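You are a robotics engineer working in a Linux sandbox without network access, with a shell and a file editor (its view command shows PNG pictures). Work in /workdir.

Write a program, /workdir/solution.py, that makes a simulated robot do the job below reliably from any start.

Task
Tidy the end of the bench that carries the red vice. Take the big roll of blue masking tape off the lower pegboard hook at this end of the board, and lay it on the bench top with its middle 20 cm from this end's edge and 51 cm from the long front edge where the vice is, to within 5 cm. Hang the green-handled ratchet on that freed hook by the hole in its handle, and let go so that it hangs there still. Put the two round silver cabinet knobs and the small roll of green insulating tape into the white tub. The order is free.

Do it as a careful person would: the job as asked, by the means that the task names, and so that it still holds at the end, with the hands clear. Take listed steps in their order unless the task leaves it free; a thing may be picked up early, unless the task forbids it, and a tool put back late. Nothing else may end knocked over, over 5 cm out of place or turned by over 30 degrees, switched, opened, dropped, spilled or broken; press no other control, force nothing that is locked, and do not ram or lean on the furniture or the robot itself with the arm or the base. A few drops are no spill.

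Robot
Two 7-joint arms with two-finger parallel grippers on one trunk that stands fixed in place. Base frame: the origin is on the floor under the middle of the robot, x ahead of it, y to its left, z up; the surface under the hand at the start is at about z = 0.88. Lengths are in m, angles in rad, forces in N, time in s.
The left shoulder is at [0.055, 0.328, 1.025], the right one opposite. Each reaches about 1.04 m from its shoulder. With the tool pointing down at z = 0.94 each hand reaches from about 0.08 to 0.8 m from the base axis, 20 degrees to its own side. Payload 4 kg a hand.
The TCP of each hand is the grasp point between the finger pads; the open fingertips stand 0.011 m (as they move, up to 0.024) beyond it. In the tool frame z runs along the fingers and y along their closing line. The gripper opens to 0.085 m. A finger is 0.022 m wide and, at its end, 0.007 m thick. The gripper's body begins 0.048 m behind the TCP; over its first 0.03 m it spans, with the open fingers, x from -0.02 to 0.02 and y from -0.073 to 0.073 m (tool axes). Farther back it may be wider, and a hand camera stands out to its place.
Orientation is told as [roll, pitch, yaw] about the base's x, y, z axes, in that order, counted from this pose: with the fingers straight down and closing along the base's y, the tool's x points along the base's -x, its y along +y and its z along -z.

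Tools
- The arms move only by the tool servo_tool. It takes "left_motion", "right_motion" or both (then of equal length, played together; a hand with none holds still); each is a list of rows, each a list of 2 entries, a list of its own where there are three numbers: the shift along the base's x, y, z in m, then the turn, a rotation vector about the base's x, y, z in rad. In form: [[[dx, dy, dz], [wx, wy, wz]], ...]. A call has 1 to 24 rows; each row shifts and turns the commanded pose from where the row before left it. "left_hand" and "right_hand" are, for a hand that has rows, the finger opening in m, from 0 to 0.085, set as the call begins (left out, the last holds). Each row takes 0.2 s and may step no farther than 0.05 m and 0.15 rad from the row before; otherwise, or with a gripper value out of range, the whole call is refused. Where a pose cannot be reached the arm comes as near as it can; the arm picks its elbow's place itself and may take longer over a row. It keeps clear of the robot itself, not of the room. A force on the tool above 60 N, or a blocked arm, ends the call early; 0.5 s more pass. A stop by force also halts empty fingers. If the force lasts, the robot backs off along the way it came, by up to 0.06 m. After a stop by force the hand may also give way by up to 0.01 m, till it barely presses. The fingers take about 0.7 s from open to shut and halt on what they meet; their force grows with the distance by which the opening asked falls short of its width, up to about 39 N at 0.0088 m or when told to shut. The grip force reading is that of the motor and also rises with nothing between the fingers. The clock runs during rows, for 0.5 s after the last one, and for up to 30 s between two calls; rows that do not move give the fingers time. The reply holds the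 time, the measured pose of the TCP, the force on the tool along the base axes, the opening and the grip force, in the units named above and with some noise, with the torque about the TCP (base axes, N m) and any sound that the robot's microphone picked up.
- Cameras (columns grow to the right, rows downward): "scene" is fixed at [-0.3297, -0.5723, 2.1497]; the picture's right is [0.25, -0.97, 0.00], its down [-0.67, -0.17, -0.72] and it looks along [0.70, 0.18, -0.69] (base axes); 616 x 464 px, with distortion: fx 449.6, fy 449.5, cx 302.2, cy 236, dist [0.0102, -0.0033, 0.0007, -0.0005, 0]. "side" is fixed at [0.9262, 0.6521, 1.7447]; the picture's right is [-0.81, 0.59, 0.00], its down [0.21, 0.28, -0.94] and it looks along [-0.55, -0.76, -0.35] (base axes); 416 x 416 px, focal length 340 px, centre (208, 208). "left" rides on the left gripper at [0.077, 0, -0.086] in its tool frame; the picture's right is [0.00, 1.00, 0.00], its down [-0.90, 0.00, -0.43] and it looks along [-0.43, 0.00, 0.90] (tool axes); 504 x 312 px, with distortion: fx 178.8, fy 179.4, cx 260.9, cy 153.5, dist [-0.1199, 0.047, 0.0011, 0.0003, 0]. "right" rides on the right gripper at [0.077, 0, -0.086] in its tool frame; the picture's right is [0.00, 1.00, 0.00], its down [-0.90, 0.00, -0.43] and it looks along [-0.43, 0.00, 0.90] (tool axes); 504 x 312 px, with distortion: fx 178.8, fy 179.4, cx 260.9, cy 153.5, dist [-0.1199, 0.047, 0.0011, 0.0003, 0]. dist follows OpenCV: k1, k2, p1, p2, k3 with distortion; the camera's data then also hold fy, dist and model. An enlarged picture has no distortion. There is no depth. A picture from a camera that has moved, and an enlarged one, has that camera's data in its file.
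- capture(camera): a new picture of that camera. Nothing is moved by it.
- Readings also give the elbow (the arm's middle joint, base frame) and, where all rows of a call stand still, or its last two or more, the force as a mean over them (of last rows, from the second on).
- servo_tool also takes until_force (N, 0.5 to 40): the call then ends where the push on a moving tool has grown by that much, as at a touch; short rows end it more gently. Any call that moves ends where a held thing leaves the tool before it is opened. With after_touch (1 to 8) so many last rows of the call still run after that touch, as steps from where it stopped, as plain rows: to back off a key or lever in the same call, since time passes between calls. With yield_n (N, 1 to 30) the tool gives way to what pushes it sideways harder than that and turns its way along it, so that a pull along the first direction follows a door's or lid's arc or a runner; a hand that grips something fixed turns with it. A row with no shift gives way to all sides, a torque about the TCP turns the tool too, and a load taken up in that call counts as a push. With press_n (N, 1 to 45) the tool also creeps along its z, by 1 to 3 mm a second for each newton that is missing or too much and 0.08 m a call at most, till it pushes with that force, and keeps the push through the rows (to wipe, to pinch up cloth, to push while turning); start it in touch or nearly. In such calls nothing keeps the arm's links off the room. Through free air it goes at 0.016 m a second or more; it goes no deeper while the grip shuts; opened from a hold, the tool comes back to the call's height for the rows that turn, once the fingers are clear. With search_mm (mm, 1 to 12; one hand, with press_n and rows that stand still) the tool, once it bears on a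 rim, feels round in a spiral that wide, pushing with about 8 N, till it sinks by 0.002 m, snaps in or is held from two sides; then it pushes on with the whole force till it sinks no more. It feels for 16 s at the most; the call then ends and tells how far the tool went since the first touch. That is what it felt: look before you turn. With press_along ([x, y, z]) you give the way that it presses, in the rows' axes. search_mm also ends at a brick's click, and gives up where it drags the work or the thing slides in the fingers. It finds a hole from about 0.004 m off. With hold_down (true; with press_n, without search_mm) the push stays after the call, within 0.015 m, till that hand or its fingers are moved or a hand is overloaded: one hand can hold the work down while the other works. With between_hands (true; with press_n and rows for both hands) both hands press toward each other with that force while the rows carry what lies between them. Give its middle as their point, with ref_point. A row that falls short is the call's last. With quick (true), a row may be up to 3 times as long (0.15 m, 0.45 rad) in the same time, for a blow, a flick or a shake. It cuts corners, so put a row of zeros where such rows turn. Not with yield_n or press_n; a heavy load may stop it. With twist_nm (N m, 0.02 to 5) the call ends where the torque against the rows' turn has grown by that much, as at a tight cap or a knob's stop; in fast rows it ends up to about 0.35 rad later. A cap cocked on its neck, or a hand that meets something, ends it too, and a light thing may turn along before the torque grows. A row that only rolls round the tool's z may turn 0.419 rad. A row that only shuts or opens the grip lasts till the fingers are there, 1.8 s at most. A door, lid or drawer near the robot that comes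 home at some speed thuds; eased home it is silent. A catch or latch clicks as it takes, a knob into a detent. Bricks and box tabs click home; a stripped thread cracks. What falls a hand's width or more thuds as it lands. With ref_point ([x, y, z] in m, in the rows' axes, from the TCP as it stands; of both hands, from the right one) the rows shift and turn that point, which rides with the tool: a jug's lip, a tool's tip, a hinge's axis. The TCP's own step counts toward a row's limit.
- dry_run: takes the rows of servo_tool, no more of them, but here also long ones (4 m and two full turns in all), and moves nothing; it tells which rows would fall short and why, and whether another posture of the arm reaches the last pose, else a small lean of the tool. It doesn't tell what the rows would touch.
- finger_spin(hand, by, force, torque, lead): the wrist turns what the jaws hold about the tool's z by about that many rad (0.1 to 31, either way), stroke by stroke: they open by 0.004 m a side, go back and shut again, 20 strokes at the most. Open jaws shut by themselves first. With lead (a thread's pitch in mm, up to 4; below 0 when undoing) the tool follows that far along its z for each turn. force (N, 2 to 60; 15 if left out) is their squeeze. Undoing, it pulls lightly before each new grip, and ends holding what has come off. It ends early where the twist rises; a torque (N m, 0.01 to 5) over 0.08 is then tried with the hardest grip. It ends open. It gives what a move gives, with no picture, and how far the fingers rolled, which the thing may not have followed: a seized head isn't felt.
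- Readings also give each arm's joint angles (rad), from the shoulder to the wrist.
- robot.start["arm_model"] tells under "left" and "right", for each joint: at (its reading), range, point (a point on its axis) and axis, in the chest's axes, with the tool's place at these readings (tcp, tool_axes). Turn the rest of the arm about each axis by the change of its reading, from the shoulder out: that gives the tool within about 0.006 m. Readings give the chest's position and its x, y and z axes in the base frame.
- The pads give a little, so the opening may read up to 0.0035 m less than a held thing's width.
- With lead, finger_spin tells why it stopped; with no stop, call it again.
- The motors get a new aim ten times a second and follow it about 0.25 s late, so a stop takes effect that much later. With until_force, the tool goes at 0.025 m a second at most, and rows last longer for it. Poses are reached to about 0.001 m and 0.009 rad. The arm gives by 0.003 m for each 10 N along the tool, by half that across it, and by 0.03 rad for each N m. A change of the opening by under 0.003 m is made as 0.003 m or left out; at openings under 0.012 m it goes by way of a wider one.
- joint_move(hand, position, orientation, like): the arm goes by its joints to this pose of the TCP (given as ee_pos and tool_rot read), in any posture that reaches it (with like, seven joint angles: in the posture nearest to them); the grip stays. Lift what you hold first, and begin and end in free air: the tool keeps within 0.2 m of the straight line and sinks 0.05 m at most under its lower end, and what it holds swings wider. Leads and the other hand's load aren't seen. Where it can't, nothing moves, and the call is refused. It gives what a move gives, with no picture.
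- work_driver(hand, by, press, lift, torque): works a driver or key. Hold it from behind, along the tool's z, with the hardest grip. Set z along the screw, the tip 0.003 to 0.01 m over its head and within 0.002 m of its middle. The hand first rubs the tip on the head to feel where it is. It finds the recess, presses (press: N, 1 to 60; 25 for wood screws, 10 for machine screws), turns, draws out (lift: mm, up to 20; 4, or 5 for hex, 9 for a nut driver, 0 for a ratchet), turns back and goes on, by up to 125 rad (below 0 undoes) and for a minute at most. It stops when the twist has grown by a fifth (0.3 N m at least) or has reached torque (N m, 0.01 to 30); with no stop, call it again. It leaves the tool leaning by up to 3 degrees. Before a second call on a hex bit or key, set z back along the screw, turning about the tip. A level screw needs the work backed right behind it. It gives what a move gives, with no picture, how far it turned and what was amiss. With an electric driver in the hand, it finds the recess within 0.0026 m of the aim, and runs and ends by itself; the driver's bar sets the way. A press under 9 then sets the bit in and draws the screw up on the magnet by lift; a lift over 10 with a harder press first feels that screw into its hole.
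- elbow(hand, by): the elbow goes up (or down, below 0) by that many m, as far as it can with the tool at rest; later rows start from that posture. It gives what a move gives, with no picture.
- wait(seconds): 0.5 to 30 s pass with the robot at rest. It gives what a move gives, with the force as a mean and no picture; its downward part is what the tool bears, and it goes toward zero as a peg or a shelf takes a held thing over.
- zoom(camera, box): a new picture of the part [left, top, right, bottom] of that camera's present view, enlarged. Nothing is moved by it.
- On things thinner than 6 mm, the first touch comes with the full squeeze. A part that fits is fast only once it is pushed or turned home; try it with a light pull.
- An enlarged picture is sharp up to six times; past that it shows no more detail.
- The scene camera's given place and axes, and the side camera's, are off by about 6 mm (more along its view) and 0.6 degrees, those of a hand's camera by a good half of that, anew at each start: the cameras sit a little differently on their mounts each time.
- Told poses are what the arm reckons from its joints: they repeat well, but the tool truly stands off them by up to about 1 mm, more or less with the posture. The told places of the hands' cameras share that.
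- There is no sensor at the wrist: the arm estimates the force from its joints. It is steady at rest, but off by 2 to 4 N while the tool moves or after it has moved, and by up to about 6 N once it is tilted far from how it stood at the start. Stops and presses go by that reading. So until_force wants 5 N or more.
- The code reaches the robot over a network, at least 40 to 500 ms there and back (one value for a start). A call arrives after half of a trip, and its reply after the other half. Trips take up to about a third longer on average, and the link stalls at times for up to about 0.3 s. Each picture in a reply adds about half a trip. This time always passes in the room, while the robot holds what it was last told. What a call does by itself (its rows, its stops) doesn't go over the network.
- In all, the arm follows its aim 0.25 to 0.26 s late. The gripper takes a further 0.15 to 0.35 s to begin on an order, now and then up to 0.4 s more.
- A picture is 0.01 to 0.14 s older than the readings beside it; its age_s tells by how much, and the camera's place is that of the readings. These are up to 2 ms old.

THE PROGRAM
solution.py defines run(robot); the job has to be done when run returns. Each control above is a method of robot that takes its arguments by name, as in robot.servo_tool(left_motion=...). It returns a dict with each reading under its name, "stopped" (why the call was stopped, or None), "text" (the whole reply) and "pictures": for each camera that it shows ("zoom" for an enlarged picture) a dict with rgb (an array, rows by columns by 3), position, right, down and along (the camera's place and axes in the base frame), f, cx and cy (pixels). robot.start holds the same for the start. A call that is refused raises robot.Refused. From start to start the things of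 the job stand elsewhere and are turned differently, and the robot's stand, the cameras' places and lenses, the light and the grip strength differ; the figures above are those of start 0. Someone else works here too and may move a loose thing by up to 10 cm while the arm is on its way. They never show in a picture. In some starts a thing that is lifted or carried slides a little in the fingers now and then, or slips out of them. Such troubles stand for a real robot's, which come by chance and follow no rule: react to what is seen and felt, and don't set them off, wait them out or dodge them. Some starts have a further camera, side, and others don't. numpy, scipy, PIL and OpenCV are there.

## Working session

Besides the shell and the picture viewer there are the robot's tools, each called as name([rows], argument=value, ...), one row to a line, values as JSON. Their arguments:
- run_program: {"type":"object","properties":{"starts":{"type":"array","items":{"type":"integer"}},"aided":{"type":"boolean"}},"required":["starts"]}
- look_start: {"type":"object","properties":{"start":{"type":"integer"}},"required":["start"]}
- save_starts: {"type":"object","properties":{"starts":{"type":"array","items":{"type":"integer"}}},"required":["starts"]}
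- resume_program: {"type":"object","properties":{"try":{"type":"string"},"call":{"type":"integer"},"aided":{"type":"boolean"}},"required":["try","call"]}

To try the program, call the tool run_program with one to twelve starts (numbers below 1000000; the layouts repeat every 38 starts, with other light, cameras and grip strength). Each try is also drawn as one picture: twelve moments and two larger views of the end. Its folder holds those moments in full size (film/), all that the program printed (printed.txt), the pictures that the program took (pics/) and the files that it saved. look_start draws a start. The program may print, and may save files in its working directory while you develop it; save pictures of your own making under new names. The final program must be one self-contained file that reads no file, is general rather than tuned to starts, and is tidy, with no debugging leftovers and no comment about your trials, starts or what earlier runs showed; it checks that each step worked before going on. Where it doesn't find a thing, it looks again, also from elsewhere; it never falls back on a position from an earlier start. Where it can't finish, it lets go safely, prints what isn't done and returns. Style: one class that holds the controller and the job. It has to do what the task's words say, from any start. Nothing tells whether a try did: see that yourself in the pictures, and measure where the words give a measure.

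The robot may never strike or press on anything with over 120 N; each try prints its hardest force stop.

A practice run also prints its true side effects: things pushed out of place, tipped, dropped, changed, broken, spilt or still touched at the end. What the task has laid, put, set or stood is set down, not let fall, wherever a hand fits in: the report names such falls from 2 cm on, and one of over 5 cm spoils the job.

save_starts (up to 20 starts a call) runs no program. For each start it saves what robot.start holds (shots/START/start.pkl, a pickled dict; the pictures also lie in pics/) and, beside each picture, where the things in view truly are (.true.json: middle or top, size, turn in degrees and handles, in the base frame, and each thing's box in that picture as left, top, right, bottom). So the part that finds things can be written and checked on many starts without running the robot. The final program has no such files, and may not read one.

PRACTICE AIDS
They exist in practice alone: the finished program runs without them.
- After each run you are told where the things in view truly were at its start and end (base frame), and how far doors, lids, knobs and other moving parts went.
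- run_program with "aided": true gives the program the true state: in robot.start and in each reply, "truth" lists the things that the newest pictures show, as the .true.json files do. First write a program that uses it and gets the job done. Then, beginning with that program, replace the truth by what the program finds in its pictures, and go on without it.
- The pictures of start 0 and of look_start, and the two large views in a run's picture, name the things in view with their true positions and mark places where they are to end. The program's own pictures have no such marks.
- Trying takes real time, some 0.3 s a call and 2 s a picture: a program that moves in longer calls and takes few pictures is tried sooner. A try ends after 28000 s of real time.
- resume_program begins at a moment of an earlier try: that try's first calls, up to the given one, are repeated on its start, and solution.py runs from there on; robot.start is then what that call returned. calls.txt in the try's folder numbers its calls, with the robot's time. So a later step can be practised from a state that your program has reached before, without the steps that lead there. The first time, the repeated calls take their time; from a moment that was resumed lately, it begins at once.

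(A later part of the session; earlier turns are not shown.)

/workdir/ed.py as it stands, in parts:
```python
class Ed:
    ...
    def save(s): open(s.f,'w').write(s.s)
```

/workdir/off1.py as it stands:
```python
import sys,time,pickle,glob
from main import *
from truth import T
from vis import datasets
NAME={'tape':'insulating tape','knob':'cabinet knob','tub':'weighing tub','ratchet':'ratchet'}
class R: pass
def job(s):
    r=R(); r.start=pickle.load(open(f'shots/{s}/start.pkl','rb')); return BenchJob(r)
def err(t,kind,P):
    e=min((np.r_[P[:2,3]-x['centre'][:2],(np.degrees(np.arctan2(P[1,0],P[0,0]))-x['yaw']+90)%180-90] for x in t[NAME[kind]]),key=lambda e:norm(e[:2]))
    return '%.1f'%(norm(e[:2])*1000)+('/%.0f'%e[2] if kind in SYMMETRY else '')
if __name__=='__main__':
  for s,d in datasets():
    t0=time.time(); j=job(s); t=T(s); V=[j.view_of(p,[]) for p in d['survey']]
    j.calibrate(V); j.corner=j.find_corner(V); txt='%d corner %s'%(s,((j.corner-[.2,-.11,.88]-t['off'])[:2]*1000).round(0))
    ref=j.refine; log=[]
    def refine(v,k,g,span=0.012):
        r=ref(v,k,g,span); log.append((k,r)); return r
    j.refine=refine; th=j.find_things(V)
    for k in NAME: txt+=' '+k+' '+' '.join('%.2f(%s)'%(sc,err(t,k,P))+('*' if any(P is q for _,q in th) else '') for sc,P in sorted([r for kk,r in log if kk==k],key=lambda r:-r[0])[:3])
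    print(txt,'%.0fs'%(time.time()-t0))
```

```bash
cd /workdir && sed -n 800,1250p main.py
```

```text
    def plan_put(self, kind, hold, options, source=None, inside=False):
        return self.rank(options, hold, (OPENINGS[kind][3], (kind, hold)), self.obstacles(source, inside))

    def plan_pick(self, kind, place, hold):
        """The ways to take a thing. Where it lies on another thing, only the hand needs room."""
        options = [(stance, 0) for stance in ([place] if kind in SYMMETRY else self.turned(place))]
        obstacles = self.obstacles(place)
        free = gaps(place[None], skin(SOLIDS[kind], 0.004), obstacles).min() > -0.003
        return self.rank(options, hold, (OPENINGS[kind][0], (kind, hold) if free else None), obstacles)

    # ---------------------------------------------------------------- handling

    def spot(self, kind, place):
        """Looks at a thing from where the hand is; gives its pose, or None if it is not there."""
        view = self.look(place[:3, 3] + 0.015 * UP, 3 if RADIUS[kind] < 0.05 else 2)
        there, beside = self.match([view], kind, place, 0.001, 0.001)[0], self.refine([view], kind, place, 0.03)
        score, seen = beside if beside[0] > there[0] + 0.15 else there
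        return seen if score > CLOSE_MATCH[kind] else None

    def confirm(self, kind, place):
        """The exact pose of a thing that should still lie at this place."""
        seen = self.spot(kind, place)
        if seen is None or norm((seen - place)[:3, 3]) > 0.006 or norm(turn_between(place, seen)) > 0.06:
            raise RuntimeError(f'the {kind} is not where it was seen before')
        return seen

    def grasp(self, kind, hold, gate, target):
        """Moves in through the gate with open fingers and shuts them on the thing."""
        opening, least, most, _ = OPENINGS[kind]
        outside = self.aim
        if self.move(gate, target, touch=8) and norm((self.aim - target)[:3, 3]) > 0.003:
            trouble = f'the fingers touched something on their way to the {kind}'
        elif not least < self.set_fingers(0) < most:
            trouble = f'the fingers did not shut on the {kind}'
        else:
            self.held = (kind, hold)
            return
        self.failed.append(target)
        self.set_fingers(opening)
        self.back_out(gate, outside)
        raise RuntimeError(trouble)

    def back_out(self, gate, outside):
        """Goes back outside, through the gate if the hand has passed it."""
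        passed = norm((self.aim - outside)[:3, 3]) > norm((gate - outside)[:3, 3])
        self.move(*[gate] * int(passed), outside, step=0.02)

    def pick(self, kind, place, hold, stance, way_out):
        self.travel(pose(way_out[1]) @ stance @ hold, OPENINGS[kind][0])
        target = self.confirm(kind, stance) @ hold
        gate, outside = (pose(shift) @ target for shift in way_out)
        self.grasp(kind, hold, gate, target)
        self.things = [thing for thing in self.things if thing[1] is not place]
        self.back_out(gate, outside)

    def fetch(self, kind):
        """Takes a thing from the bench with the hold that leaves most room there and where it is to go.

        Tells whether that hold suits both places; if none does, it is the one that suits the first."""
        self.set_aside()
        place, holds, options = self.the(kind), self.holds(kind), self.destinations(kind)
        picks = [self.plan_pick(kind, place, hold) for hold in holds]
        puts = [self.plan_put(kind, hold, options, place, kind in FOOTPRINTS) for hold in holds]
        here, there = (np.array([plans[0][0] if plans else np.inf for plans in both]) for both in (picks, puts))
        if np.isinf(here.min() + there.min()):
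            raise RuntimeError(f'there is no room to move the {kind}')
        direct = (here + there).min() < here.min() + there.min() + 0.8
        best = np.argmin(here + there if direct else here)
        self.pick(kind, place, holds[best], *picks[best][0][1:])
        return direct

    def put(self, place, way_out, inside=False):
        """Sets the held thing down, on the bench or inside the tub, and notes where it then lies."""
        kind, hold = self.held
        target, floor = place @ hold, BENCH + TUB_FLOOR * inside
        gate, outside = (pose(shift) @ target for shift in way_out)
        self.travel(outside)
        if inside:
            self.confirm('tub', self.the('tub'))
        self.move(gate, target, pose(-0.004 * UP * (place[2, 3] < floor + 0.001)) @ target, touch=6)
        if (self.tool() @ inv(hold))[2, 3] - floor > 0.017:
            self.failed.append(target)
            self.back_out(gate, outside)
            raise RuntimeError(f'something is in the way of the {kind}')
        self.held = None
        self.set_fingers(max(OPENINGS[kind][3], self.reading['right_opening'] + 0.005))
        self.back_out(gate, outside)
        if inside:
            before = self.stowed(kind)
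            self.search_tub()
            if self.stowed(kind) > before:
                return
        elif (seen := self.spot(kind, place)) is not None:
            self.things.append((kind, seen))
            return
        raise RuntimeError(f'the {kind} is not seen where it was set down')

    def set_aside(self):
        """Lays what the hand holds, if anything, on a free part of the bench."""
        if self.held:
            places = np.array(self.bench_places(np.arange(8) * np.pi / 4))
            keep_off = self.obstacles() + [(pose(self.corner + ROLL_GOAL), *SOLIDS['roll'])]
            room = gaps(places, skin(SOLIDS[self.held[0]], 0.02), keep_off).min(1)
            plans = self.plan_put(*self.held, zip(places, ramp(room, 0.08, 0) + abs(places[:, 0, 3] - 0.42)))
            if not plans:
                raise RuntimeError(f'there is no room to set the {self.held[0]} down')
            self.put(*plans[0][1:])

    def deliver(self, kind):
        """Takes a thing to where it belongs, into the tub or on the bench, or else to where it can be taken anew."""
        if self.holding(kind) or self.fetch(kind):
            plans = self.plan_put(*self.held, self.destinations(kind), inside=kind in FOOTPRINTS)
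            if plans:
                self.put(*plans[0][1:], kind in FOOTPRINTS)
        self.set_aside()

    # ---------------------------------------------------------------- the job

    def find_roll(self):
        """The pose of the roll on its hook."""
        middle, views = self.corner + ROLL_AREA, []
        for offset in ((-0.06, 0.2, 0.01), (-0.02, 0.2, -0.06), (-0.1, 0.2, -0.06)):
            self.travel(tool_pose(middle + offset, TO_BOARD + 0.2, 1.67), OPENINGS['roll'][0])
            views.append(self.look(middle, 3))
        fits = [self.match(views, 'roll', pose(middle + (0, depth, 0), (-np.pi / 2, 0, 0)), 0.025, 0.001)[0]
                for depth in np.arange(-0.04, -0.01, 0.002)]
        score, place = max(fits, key=lambda fit: fit[0])
        if score < MATCH['roll']:
            raise RuntimeError('the roll is not found on its hook')
        return place

    def unhook_roll(self):
        """Takes the roll by its near wall, and lifts it along the hook and over its upturned tips."""
        place = self.find_roll()
        grip = tool_pose(place[:3, 3] + (-0.047, 0.0295, -0.0055), TO_BOARD, np.radians(110))
        outside = pose((0, 0.06, 0)) @ grip
        self.travel(outside)
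        self.grasp('roll', inv(place) @ grip, pose((0, 0.03, 0)) @ grip, grip)
        self.roll_down = True
        lifts = (0, 0.004, 0.0075), (-0.002, 0.032, 0.0125), (-0.004, 0.042, 0.0365), (-0.004, 0.117, 0.0385)
        if self.move(*(pose(lift) @ grip for lift in lifts), touch=20):
            self.move(grip, touch=20)
            self.held = None
            self.set_fingers(OPENINGS['roll'][0])
            self.move(outside)
            raise RuntimeError('the roll caught on its hook')

    def roll_laid(self):
        return any(norm(place[:3, 3] - self.corner - ROLL_GOAL) < 0.04 for place in self.places('roll'))

    def lay_roll(self):
        if not self.holding('roll') and not self.places('roll'):
            self.set_aside()
            self.unwind()
            self.unhook_roll()
        self.deliver('roll')

    def hanging_pick(self):
        """The plan to take the ratchet for hanging, if it lies right for that and clear of the roll's place."""
        place = self.the('ratchet')
        goal = apply(inv(place), [self.corner + ROLL_GOAL + 0.01 * UP])
        clear = self.roll_laid() or min(distance(goal, solid)[0] for solid in SOLIDS['ratchet']) > 0.085
        plans = self.plan_pick('ratchet', place, HANGING_HOLD) if clear and place[1, 0] > 0.85 else []
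        return plans[0][1:] if plans and plans[0][0] < 0.9 else None

    def ratchet_ready(self):
        if self.places('ratchet') and not self.holding('roll'):
            return self.hanging_pick() is not None
        return not self.holding('ratchet')

    def over_tip(self, tip, height, slope, swing, offset=(0, 0)):
        """The tool's pose that has the middle of the ratchet's hole this high over the prong's tip.

        The hole's axis rises by slope, and crosses the prong's halfway along the part that is in the hole.
        The ratchet is swung about the prong toward the robot."""
        below = np.clip((height + 0.008) / 2, 0, 0.008)
        crossing = tip @ pose((0, height - below, 0), (0, swing, 0)) @ pose(turn=(slope - PRONG_SLOPE, 0, 0))
        crossing = crossing[:, [2, 0, 1, 3]] * (-1, -1, 1, 1)
        return crossing @ pose((*offset, below)) @ inv(HOLE) @ self.held[1]

    def stance(self, tip):
        """The slope and swing at which the arm reaches over the prong with the hole best in line with it."""
        stances = sorted(itertools.product(np.radians((62, 60, 58, 56)), np.radians(range(0, 45, 5))),
                         key=lambda stance: stance[1] - 6 * stance[0])
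        return next((s for s in stances if reachable(self.over_tip(tip, 0.022, *s), -0.004)), stances[-1])

    def find_prong(self):
        """The frame of the near prong's tip, seen over the held ratchet from three places."""
        area, views = pose(self.corner + PRONG_AREA, (PRONG_SLOPE, 0, 0)), []
        stand = self.over_tip(area, 0.01, np.radians(60), self.stance(area)[1]) @ pose((-0.05, 0, -0.055))
        while not reachable(pose((0.05, 0, 0)) @ stand):
            stand = pose((-0.01, 0, 0)) @ stand
        for shift in ((0.05, 0, 0), (-0.05, 0, 0), (0, 0, 0.01)):
            self.travel(pose(shift) @ stand)
            views.append(self.look(area[:3, 3] - 0.008 * UP, 6))
        strength, prongs = self.trace(views, area, PRONG_STROKES, (0.007, 0.007, 0.012))
        if strength < 1.3:
            raise RuntimeError("the hook's prongs are not found")
        return prongs @ pose((-PRONG_GAP / 2, 0, 0))

    def find_hole(self):
        """Notes how the ratchet sits in the fingers; gives how far its hole is from where it was."""
        hole = self.tool() @ inv(self.held[1]) @ HOLE
        view = self.look(hole[:3, 3] + 0.005 * hole[:3, 2], 6)
        strength, seen = self.trace([view], hole @ pose(turn=np.pi / 2 * UP), HANDLE_STROKES, (0.006, 0.016, 0.012))
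        if strength < 1.5:
            raise RuntimeError("the ratchet's handle is not where it should be in the hand")
        pinch = (self.tool() @ pose((0, 0, 0.016)))[:3, 3]
        swivel = np.cross(unit(hole[:3, 3] - pinch), unit(seen[:3, 3] - pinch))
        seen[:3, :3] = pose(turn=swivel)[:3, :3] @ hole[:3, :3]
        self.held = ('ratchet', HOLE @ inv(seen) @ self.tool())
        return seen[:3, 3] - hole[:3, 3]

    def settle(self, target):
        """Moves to the target and takes out what the arm lacks at the ratchet's hole."""
        self.move(target, step=0.01)
        hole = inv(self.held[1]) @ HOLE
        self.move(pose((target @ hole - self.tool() @ hole)[:3, 3]) @ self.aim)
        return self.aim @ inv(target)

    def thread(self):
        """Lowers the ratchet's hole over the near prong's tip and down to its bend."""
        tip = self.tip = self.find_prong()
        for offset in AIMS:
            self.find_hole()
            slope, swing = self.stance(tip)
            self.move(backed(self.over_tip(tip, 0.022, slope, swing), 0.04))
            self.move(self.over_tip(tip, 0.02, slope, swing, offset), step=0.02)
            self.find_hole()
            lack = self.settle(self.over_tip(tip, 0.013, slope, swing, offset))
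            self.move(lack @ self.over_tip(tip, 0.002, slope, swing, offset), step=0.003)
            hold = self.held[1]
            if self.find_hole() @ tip[:3, 1] < 0.003:
                self.held = ('ratchet', hold)
                self.move(lack @ self.over_tip(tip, -0.009, slope, swing, offset), step=0.003)
                if self.caught():
                    self.move(lack @ self.over_tip(tip, -0.012, np.radians(53), swing),
                              lack @ self.over_tip(tip, -BEND, HANGING_SLOPE, swing), step=0.003, touch=8)
                    return
            self.move(self.over_tip(tip, 0.022, slope, swing), step=0.01)
        raise RuntimeError('the hole does not go over the prong')

    def caught(self):
        """Whether the prong holds the ratchet back when the hand draws it away a little."""
        start = self.aim
        away = (self.tool() @ inv(self.held[1]))[:3, 0]
        held_back = self.move(pose(0.009 * away) @ start, step=0.0015, touch=6)
        self.move(start)
        return held_back

    def check_hanging(self):
        """Waits until two looks from one place show the ratchet at rest on the prong."""
        hole = self.tip @ pose((0, -BEND, 0), (HANGING_SLOPE - PRONG_SLOPE - np.pi / 2, 0, 0))
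        place = hole @ pose(turn=np.pi / 2 * UP) @ inv(HOLE)
        for offset in ((-0.05, 0.25, -0.04), (-0.13, 0.24, -0.04)):
            self.travel(tool_pose(self.tip[:3, 3] + offset, TO_BOARD - 2.5 * offset[0], np.pi / 2))
            last = None
            for _ in range(4):
                self.robot.wait(seconds=2)
                view = self.look(place[:3, 3], 2)
                score, seen = self.match([view], 'ratchet', place, 0.06, 0.002, np.arange(-0.3, 0.8, 0.04))[0]
                if score < CLOSE_MATCH['ratchet'] or norm((seen @ HOLE - hole)[:3, 3]) > 0.02:
                    break
                if last is not None and norm((seen - last)[:3, 3]) < 0.003:
                    self.hung = seen
                    return
                last = seen
        raise RuntimeError('the ratchet is not seen hanging still')

    def hang_ratchet(self):
        self.set_aside()
        if not self.places('roll'):
            raise RuntimeError('the hook is not free')
        if self.places('ratchet') or self.tip is None:
            plan = self.hanging_pick()
            if not plan:
                raise RuntimeError('the ratchet does not lie right to be taken for hanging')
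            self.unwind()
            self.pick('ratchet', self.the('ratchet'), HANGING_HOLD, *plan)
            try:
                self.thread()
            except RuntimeError as trouble:
                if self.held:
                    self.move(*(pose((0, y, 0.028)) @ self.aim for y in (0.012, 0.08)), touch=20)
                if self.held or self.tip is None:
                    raise
                print(f'Trouble: {trouble}.')
            self.held = None
            self.set_fingers(0.036)
            self.move(self.aim @ pose((0.012, 0, -0.06)), self.aim @ pose((0.03, 0, -0.1)), step=0.015)
        self.check_hanging()

    def attempt(self, step):
        """Runs a step; tells what it gives, or True if it went wrong."""
        try:
            return step()
        except (RuntimeError, self.robot.Refused) as trouble:
            print(f'Trouble: {trouble}.')
            return True

    def work(self):
        """Works on the first open goal until a fresh survey shows none, surveying anew after any trouble."""
        goals = {
            'putting the green tape into the tub': (lambda: self.stowed('tape'), lambda: self.deliver('tape')),
            'putting both knobs into the tub': (lambda: self.stowed('knob') == 2, lambda: self.deliver('knob')),
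            'laying the ratchet ready': (self.ratchet_ready, lambda: self.deliver('ratchet')),
            'laying the blue roll at its place': (self.roll_laid, self.lay_roll),
            'hanging the ratchet on the hook': (lambda: self.hung is not None, self.hang_ratchet)}
        tries = Counter()

        def open_goals():
            return [name for name, (done, _) in goals.items() if not done()]

        def one_round():
            self.unwind()
            self.survey()
            acted = False
            while names := [name for name in open_goals() if tries[name] < TRIES]:
                name = min(names, key=lambda name: tries[name] // 3)
                tries[name] += 1
                acted = True
                goals[name][1]()
            return acted

        for _ in range(ROUNDS):
            if not self.attempt(one_round):
                break
        for step in (self.set_aside, self.unwind):
            for _ in range(TRIES):
                if not self.attempt(step):
                    break
        print('Not done: ' + '; '.join(open_goals()) + '.' if open_goals() else 'The job is done.')


def run(robot):
    BenchJob(robot).work()
```

```bash
cd /workdir && cat dev.py mk.py off2.py pv.py ed.py; cat off2.txt | head -60; nproc
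```

```text
# ======================= dev only =======================
import pickle, time, traceback
LOG = []; STATE = None; EXPERIMENT = None
def log(*a):
    LOG.append(' '.join(str(x) for x in a))
def f3(p): return '(' + ' '.join('%.4f' % x for x in p) + ')'
def show(T):
    return f3(T[:3, 3]) + ' yaw %.1f' % np.degrees(np.arctan2(T[1, 0], T[0, 0]))
def showt(T):
    return f3(T[:3, 3]) + ' hlb ' + str(np.degrees(tool_angles(T)).round().tolist())
class Dev(BenchJob):
    def __init__(self, robot):
        if 'right' not in robot.start.get('pictures', {}):
            robot.start['pictures'] = robot.capture(camera='right')['pictures']
        super().__init__(robot); self.views = []; self.states = []
    def follow(self, poses, opening=None, touch=None):
        try: return super().follow(poses, opening, touch)
        finally:
            r = self.reading
            log('  mv t=%.1f' % r['clock'], showt(self.tool()), 'err', ((self.tool() - poses[-1])[:3, 3] * 1000).round(1), 'w', r['right_opening'], 'F', r['right_contact_force'], 'q', np.round(r['right_joint angles'], 1).tolist(), 'el %.2f' % r['right_elbow'][2], (r['stopped'] or '')[:90], r['text'][:300] if norm((self.tool() - poses[-1])[:3, 3]) > 0.012 and not r['stopped'] else '')
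    def look(self, target, zoom):
        v = super().look(target, zoom); v['tool'] = self.tool(); v['target'] = np.array(target); self.views.append(v); return v
    def spot(self, kind, place):
        ref = self.refine; out = []
        self.refine = lambda *a: (out.append(ref(*a)), out[-1])[1]
        try: return super().spot(kind, place)
        finally:
            del self.refine; log('SPOT', kind, 'view', len(self.views) - 1, 'score %.2f' % out[0][0], show(out[0][1]), 'shift', ((out[0][1] - place)[:2, 3] * 1000).round(1))
            self.views[-1]['spot'] = (kind, place)
    def survey(self, *a):
        super().survey(*a); log('SURVEY corner', f3(self.corner), *[k + show(p) for k, p in self.things], 'tub:', [k for k, _ in self.in_tub])
    def find_things(self, views):
        ref = self.refine; out = []
        self.refine = lambda v, k, *a: (out.append((k, ref(v, k, *a))), out[-1][1])[1]
        try: return super().find_things(views)
        finally:
            del self.refine; log('SCORES', *[k + str([round(float(r[0]), 2) for kk, r in sorted(out, key=lambda o: -o[1][0]) if kk == k][:3]) for k in COUNTS])
    def search_tub(self):
        ref = self.match; out = []
        self.match = lambda v, k, *a, **kw: (out.append((k, ref(v, k, *a, **kw))), out[-1][1])[1]
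        try: return super().search_tub()
        finally:
            del self.match; log('TUB view', len(self.views) - 1, show(self.the('tub')), *[k + str([round(float(x[0]), 2) for x in r]) for k, r in out[1:]], [(k, (p[:2, 3] * 1000).round().tolist()) for k, p in self.in_tub])
    def find_roll(self):
        p = super().find_roll(); log('ROLL', f3(p[:3, 3] - self.corner)); return p
    def trace(self, views, frame, strokes, span):
        sc, F = BenchJob.trace(views, frame, strokes, span); log('TRACE', 'prong' if len(views) > 1 else 'cap', 'view', len(self.views) - 1, '%.2f' % sc, f3(F[:3, 3]), 'shift', ((F - frame)[:3, 3] * 1000).round(1)); return sc, F
    def caught(self):
        r = super().caught(); log('CAUGHT', r); return r
    def check_hanging(self):
        ref = self.match
        def f(*a):
            r = ref(*a); log('HANG view', len(self.views) - 1, 'score %.2f' % r[0][0], 'hole', (((r[0][1] @ HOLE)[:3, 3] - self.tip[:3, 3]) * 1000).round(1), 'swing %.0f' % np.degrees(np.arcsin(-r[0][1][0, 0]))); return r
        self.match = f
        try: return super().check_hanging()
        finally: del self.match
    def snap(self, name):
        st = {k: v for k, v in self.__dict__.items() if k not in ('robot', 'views', 'states', 'lens', 'reading') and not callable(v)}
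        self.states.append((name, self.reading['clock'], pickle.loads(pickle.dumps(st)))); log('STEP', name, 't', self.reading['clock'])
for _n in ('deliver', 'unhook_roll', 'hang_ratchet', 'put', 'pick', 'thread'):
    def _w(n=_n):
        def f(self, *a):
            self.snap(n + ' ' + ' '.join(x for x in a if isinstance(x, str))); n == 'put' and a[2:] == (True,) and log('AIM', ((inv(self.the('tub')) @ a[0])[:3, 3] * 1000).round()); return getattr(BenchJob, n)(self, *a)
        return f
    setattr(Dev, _n, _w())
_print = print
def print(*a):
    _print(*a); log('PRINT', *a)
def finish(job):
    job.snap('end')
    open('log.txt', 'w').write('\n'.join(LOG) + '\n')
    pickle.dump({'views': job.views, 'states': job.states, 'mount': job.mount, 'cast': job.cast, 'corner': job.corner}, open('dev.pkl', 'wb'))
def run(robot):
    job = Dev(robot)
    if STATE: job.__dict__.update(pickle.loads(bytes.fromhex(STATE)))
    try: (EXPERIMENT or Dev.work)(job)
    except Exception: print(traceback.format_exc()[-900:])
    finish(job)
# mk.py [run_dir state_index|-] [experiment.py]  -> solution.py
import sys,pickle
src=open('main.py').read()+open('dev.py').read()
a=sys.argv[1:]
if a and a[0].startswith('runs'):
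    d=pickle.load(open(a[0]+'/dev.pkl','rb'))
    if len(a)<2: print([(i,s[0],s[1]) for i,s in enumerate(d['states'])]); sys.exit()
    name,t,st=d['states'][int(a[1])]
    calls=[l.split() for l in open(a[0]+'/calls.txt') if l[0].isdigit()]
    print('state',name,t,'-> call',[c[0] for c in calls if float(c[1])<=t+0.25][-1])
    src+='\nSTATE=%r\n'%pickle.dumps(st).hex(); a=a[2:]
for f in a: src+='\n'+open(f).read()
open('solution.py','w').write(src)
import os
os.environ['OMP_NUM_THREADS']=os.environ['OPENBLAS_NUM_THREADS']='1'
from off1 import *
from multiprocessing import Pool
def world(s):
    j=job(s%38); t=T(s); j.corner=np.array([.2,-.11,.88])+t['off']
    j.things=[(k,pose((*x['centre'][:2],BENCH),np.radians(x['yaw'])*UP*(k in SYMMETRY))) for k in NAME for x in t[NAME[k]]]
    return j
def mingap(j,tool,pts,obs,out):
    g=np.min([gaps((pose(s)@tool)[None],pts,obs)[0] for s in (*np.linspace(0,out[0],11),*np.linspace(*out,11))],0); return '%.0f#%d%s'%(g.min()*1000,g.argmin(),'v' if out[1][2]>0.0999 and norm(out[1][:2])<1e-4 else 'L' if norm(out[0][:2])<1e-4 else '')
def sim(j,kinds=('tape','knob','knob','ratchet')):
    txt=[]
    def pick(kind,place,hold,st,out):
        txt.append('| %s l%d g%s'%(kind[0],np.degrees(tool_angles(st@hold)[1]),mingap(j,st@hold,body(OPENINGS[kind][0],(kind,hold),0.3),j.obstacles(place),out)))
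        j.things=[x for x in j.things if x[1] is not place]; j.held=(kind,hold)
    def put(dst,out,inside=False):
        tub=j.the('tub') if inside else None
        kind,hold=j.held; txt.append(mingap(j,dst@hold,body(OPENINGS[kind][3],j.held,0.3),j.obstacles(None,inside),out)); j.held=None
        if tub is None: j.things.append((kind,dst)); return
        spot=inv(tub)@dst; txt.append('(%d %d %d)'%tuple((spot[:3,3]*1000).round()-(0,0,3))); spot[2,3]=TUB_FLOOR; j.in_tub.append((kind,spot))
    j.pick=pick; j.put=put
    for kind in kinds:
        try:
            n=len(j.in_tub); j.deliver(kind)
            if (not j.ratchet_ready()) if kind=='ratchet' else len(j.in_tub)==n: txt.append('AGAIN'); j.deliver(kind)
        except RuntimeError as e: txt.append('| !!'+str(e))
    if 'ratchet' in kinds: txt.append('' if j.ratchet_ready() else '!!notready')
    return ' '.join(txt)
def one(s):
    t0=time.time(); return '%d %s %.0fs'%(s,sim(world(s)),time.time()-t0)
if __name__=='__main__':
  with Pool(os.cpu_count()) as p:
    for r in p.imap(one,list(map(int,sys.argv[1:])) or range(38)): print(r,flush=True)
from off2 import *
from PIL import Image, ImageDraw
def draw(s):
    j=world(s); S=700; im=Image.new('RGB',(460,460),'white'); d=ImageDraw.Draw(im)
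    def px(p): q=p-j.corner; return (10+q[0]*S, 10-q[1]*S)
    for fr,so in j.obstacles():
        if so is FURNITURE[-1]: continue
        pts=apply(fr,skin([so],0.01)); h=cv2.convexHull(np.array([px(p) for p in pts],np.float32))[:,0]
        d.polygon([tuple(x) for x in h],outline='red' if so in FURNITURE else 'blue')
    d.text((5,445),str(s)+str(j.corner),fill='black'); return im
L=list(map(int,sys.argv[1:])); out=Image.new('RGB',(460*len(L),460))
for k,s in enumerate(L): out.paste(draw(s),(460*k,0))
out.save('tmp.png')
class Ed:
    def __init__(s,f='main.py'): s.f=f; s.s=open(f).read()
    def rep(s,a,b,n=1):
        assert s.s.count(a)==n,(a,s.s.count(a)); s.s=s.s.replace(a,b)
    def between(s,a,b,new):
        i=s.s.index(a); j=s.s.index(b,i); s.s=s.s[:i]+new+s.s[j:]
    def save(s): open(s.f,'w').write(s.s)
0 | t l0 g18#0v 6#18v (25 15 0) | k l0 g12#2v 10#18v (-35 10 12) | k l0 g38#1v 6#20v (-20 -30 12) | r l0 g9#13v 55#12v  40s
1 | t l0 g8#0v 6#18v (25 -15 0) | k l0 g21#1v 10#17v (-35 -10 12) | k l-11 g19#2 2#20v (0 30 0) | r l0 g86#1v 36#9v  42s
2 | t l0 g33#17v 6#17v (-25 15 0) | k l0 g27#15v 10#18v (35 10 12) | k l0 g62#1v 6#20v (20 -30 12) | r l0 g16#9v 36#9v  41s
3 | t l11 g18#6 6#20 (25 15 0) | k l-22 g16#15 3#22v (0 -30 6) | k l11 g120#16 8#16 (-35 10 12) | r l31 g11#9 57#8  37s
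4 | t l11 g74#17 6#19 (-25 -15 0) | k l11 g60#13 6#18v (20 30 12) | k l22 g17#1 3#15v (30 -15 12) | r l0 g40#1v 36#9v  31s
5 | t l0 g55#17v 6#18v (25 -15 0) | k l-22 g11#0 4#17v (-35 -15 12) | k l0 g15#0v 8#13v (-20 25 12) | !!there is no room to move the ratchet !!notready 39s
6 | t l11 g11#8 6#18 (25 15 0) | k l0 g22#9v 10#18v (-35 10 12) | k l0 g31#14v 6#20v (-20 -30 12) | r l0 g102#0v 36#9v  105s
7 | t l0 g53#17v 6#18v (25 -15 0) | k l11 g101#14 2#22v (0 30 0) | k l0 g76#1v 9#21v (-35 5 12) | r l-17 g8#9 52#9  122s
8 | t l0 g47#17v 6#18v (25 -15 0) | k l-11 g19#9 8#17 (-35 -10 12) | k l0 g3#0v 3#20v (0 30 6) | r l0 g83#13v 58#9v  59s
9 | t l0 g95#6v 6#18v (25 -15 0) | k l0 g30#18v 10#17v (-35 -10 12) | k l11 g23#1 6#16 (-20 30 12) | r l-17 g33#13 69#12  43s
10 | t l0 g43#6v 6#17v (-25 15 0) | k l-22 g8#9 6#22v (10 -25 6) | k l0 g1#1v 7#21v (35 10 12) | r l-17 g40#13 33#12v  47s
11 | t l-20 g31#18 2#19 (20 -15 0) | k l0 g120#12v 8#22v (-35 -10 12) | k l22 g15#0 -1#20 (-20 25 12) | r l45 g-2#9 21#12  48s
12 | t l0 g54#17v 6#17v (-25 -15 0) | k l-11 g26#15 2#22v (0 30 0) | k l11 g76#16 8#15 (35 -10 12) | r l0 g48#13v 58#9v  58s
13 | t l0 g79#1v 6#18v (25 -15 0) | k l-22 g18#6 3#22v (0 30 6) | k l0 g83#13v 10#15v (-35 -10 12) | r l0 g23#13v 20#12v  54s
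14 | t l0 g7#0v 6#18v (25 -15 0) | k l-11 g20#9 8#17 (-35 -10 12) | k l11 g62#13 2#20v (0 30 0) | r l0 g62#13v 55#12v  45s
15 | t l11 g23#17 6#19 (-25 -15 0) | k l11 g15#2 8#17 (35 -10 12) | k l-11 g24#9 2#20v (0 30 0) | r l0 g114#1v 148#1v  40s
16 | t l-20 g43#13 6#19 (-25 -15 0) | k l0 g34#1v 10#17v (35 -10 12) | k l0 g33#0v 6#20v (20 30 12) | r l17 g34#9 34#9  65s
17 | t l0 g99#6v 6#18v (25 15 0) | k l0 g54#13v 10#18v (-35 10 12) | k l11 g36#1 6#15 (-20 -30 12) | r l31 g6#9 15#13  62s
18 | t l34 g33#17 1#20 (10 20 0) | k l0 g32#1v 5#22v (-40 5 12) | k l-11 g88#14 -3#20 (-10 -20 12) | r l0 g53#9v 36#9v  38s
19 | t l-11 g23#17 6#20v (20 15 0) | k l-11 g-1#0 6#15v (-40 10 12) | k l11 g61#16 4#20v (-20 -30 12) | r l0 g53#13v 58#9v  41s
20 | t l-20 g5#0 6#17v (-25 -15 12) | k l-11 g14#9 1#22v (-5 30 12) | k l-22 g40#12 -0#20 (25 10 12) | r l0 g69#1v 58#9v  42s
21 | t l0 g44#3v 6#17v (-25 -15 0) | k l11 g60#1 8#17 (35 -10 12) | k l-11 g87#12 2#20v (0 30 0) | r l0 g15#13v 55#12v  42s
22 | t l-20 g25#8 6#19 (-25 -15 0) | k l0 g14#9v 8#16v (35 -5 12) | k l0 g17#2v 3#20v (0 30 6) | r l0 g97#9v 36#9v  73s
23 | t l0 g13#0v 6#17v (-25 15 0) | k l0 g22#16v 10#18v (35 10 12) | k l11 g23#14 2#20v (0 -30 0) | r l0 g21#13v 58#9v  75s
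24 | t l-34 g5#0 -2#18 (25 -15 0) | k l-11 g10#0 1#22v (5 30 12) | k l-22 g53#14 -1#22 (-25 10 12) | r l17 g16#9 34#9  42s
25 | t l0 g50#6v 6#18v (25 -15 0) | k l0 g19#0v 10#17v (-35 -10 12) | k l11 g56#1 6#16 (-20 30 12) | r l0 g95#9v 36#9v  40s
26 | t l34 g2#4 6#20v (25 15 0) | k l0 g42#18v 10#18v (-35 10 12) | k l-11 g8#0 2#20v (0 -30 0) | r l0 g93#9v 36#9v  38s
27 | t l0 g30#6v 6#18v (25 -15 0) | k l0 g21#18v 10#17v (-35 -10 12) | k l0 g20#0v 6#20v (-20 30 12) | r l0 g36#13v 56#9v  40s
28 | t l11 g32#17 6#19 (-25 -15 0) | k l0 g28#18v 10#17v (35 -10 12) | k l0 g26#14v 6#20v (20 30 12) | r l-17 g120#13 34#12  44s
29 | t l0 g39#17v 6#17v (-25 -15 0) | k l-11 g30#16 2#22v (-5 30 0) | k l-11 g44#14 8#20 (30 0 12) | r l0 g61#13v 36#9v  42s
30 | t l-11 g36#6 6#18 (25 -15 0) | k l-11 g10#9 4#18v (-15 25 12) | k l-11 g3#0v -3#20 (-20 -20 12) | r l0 g115#1v 36#9v  47s
31 | t l11 g33#17 6#19 (20 -15 0) | k l0 g13#0v 6#15v (-40 -10 12) | k l0 g77#14v 4#20v (-20 30 12) | r l-17 g8#9 52#9  50s
32 | t l34 g61#17 1#20 (-10 20 0) | k l0 g155#18v 5#22v (40 5 12) | k l-11 g22#0 -1#15v (20 -30 12) | r l0 g25#9v 36#9v  41s
33 | t l0 g47#3v 6#17v (-25 -15 0) | k l0 g44#15v 10#17v (35 -10 12) | k l-11 g11#0 2#20v (0 30 0) | r l0 g43#9v 58#9v  41s
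34 | t l0 g24#0v 6#17v (-25 -15 0) | k l0 g25#1v 10#17v (35 -10 12) | k l11 g59#1 6#16 (20 30 12) | r l0 g14#13v 60#13v  40s
35 | t l11 g27#17 6#19v (-25 -15 0) | k l0 g23#2v 10#17v (35 -10 12) | k l11 g51#14 6#16 (20 30 12) | r l0 g62#9v 56#9v  39s
36 | t l11 g16#3 6#19 (25 -15 0) | k l0 g18#18v 10#17v (-35 -10 12) | k l-11 g36#16 2#20v (0 30 0) | r l0 g39#13v 58#9v  43s
37 | t l0 g48#17v 6#17v (-25 -15 0) | k l0 g16#0v 10#17v (35 -10 12) | k l22 g18#13 3#20v (0 30 6) | r l0 g97#13v 58#9v  43s
2
```

```bash
cd /workdir && python3 pv.py 18 24 30 32 && cp tmp.png tmp1.png && python3 pv.py 20 11 5 19 && python3 -c "
from PIL import Image
a=Image.open('tmp1.png');b=Image.open('tmp.png');o=Image.new('RGB',(a.width,a.height*2));o.paste(a,(0,0));o.paste(b,(0,a.height));o.save('tmp.png')"; ls shots/24 shots/24/pics
```

```text
shots/24:
pics
start.pkl

shots/24/pics:
000_left.json
000_left.png
000_left.true.json
000_right.json
000_right.png
000_right.true.json
000_scene.json
000_scene.png
000_scene.true.json
000_side.json
000_side.png
000_side.true.json
```

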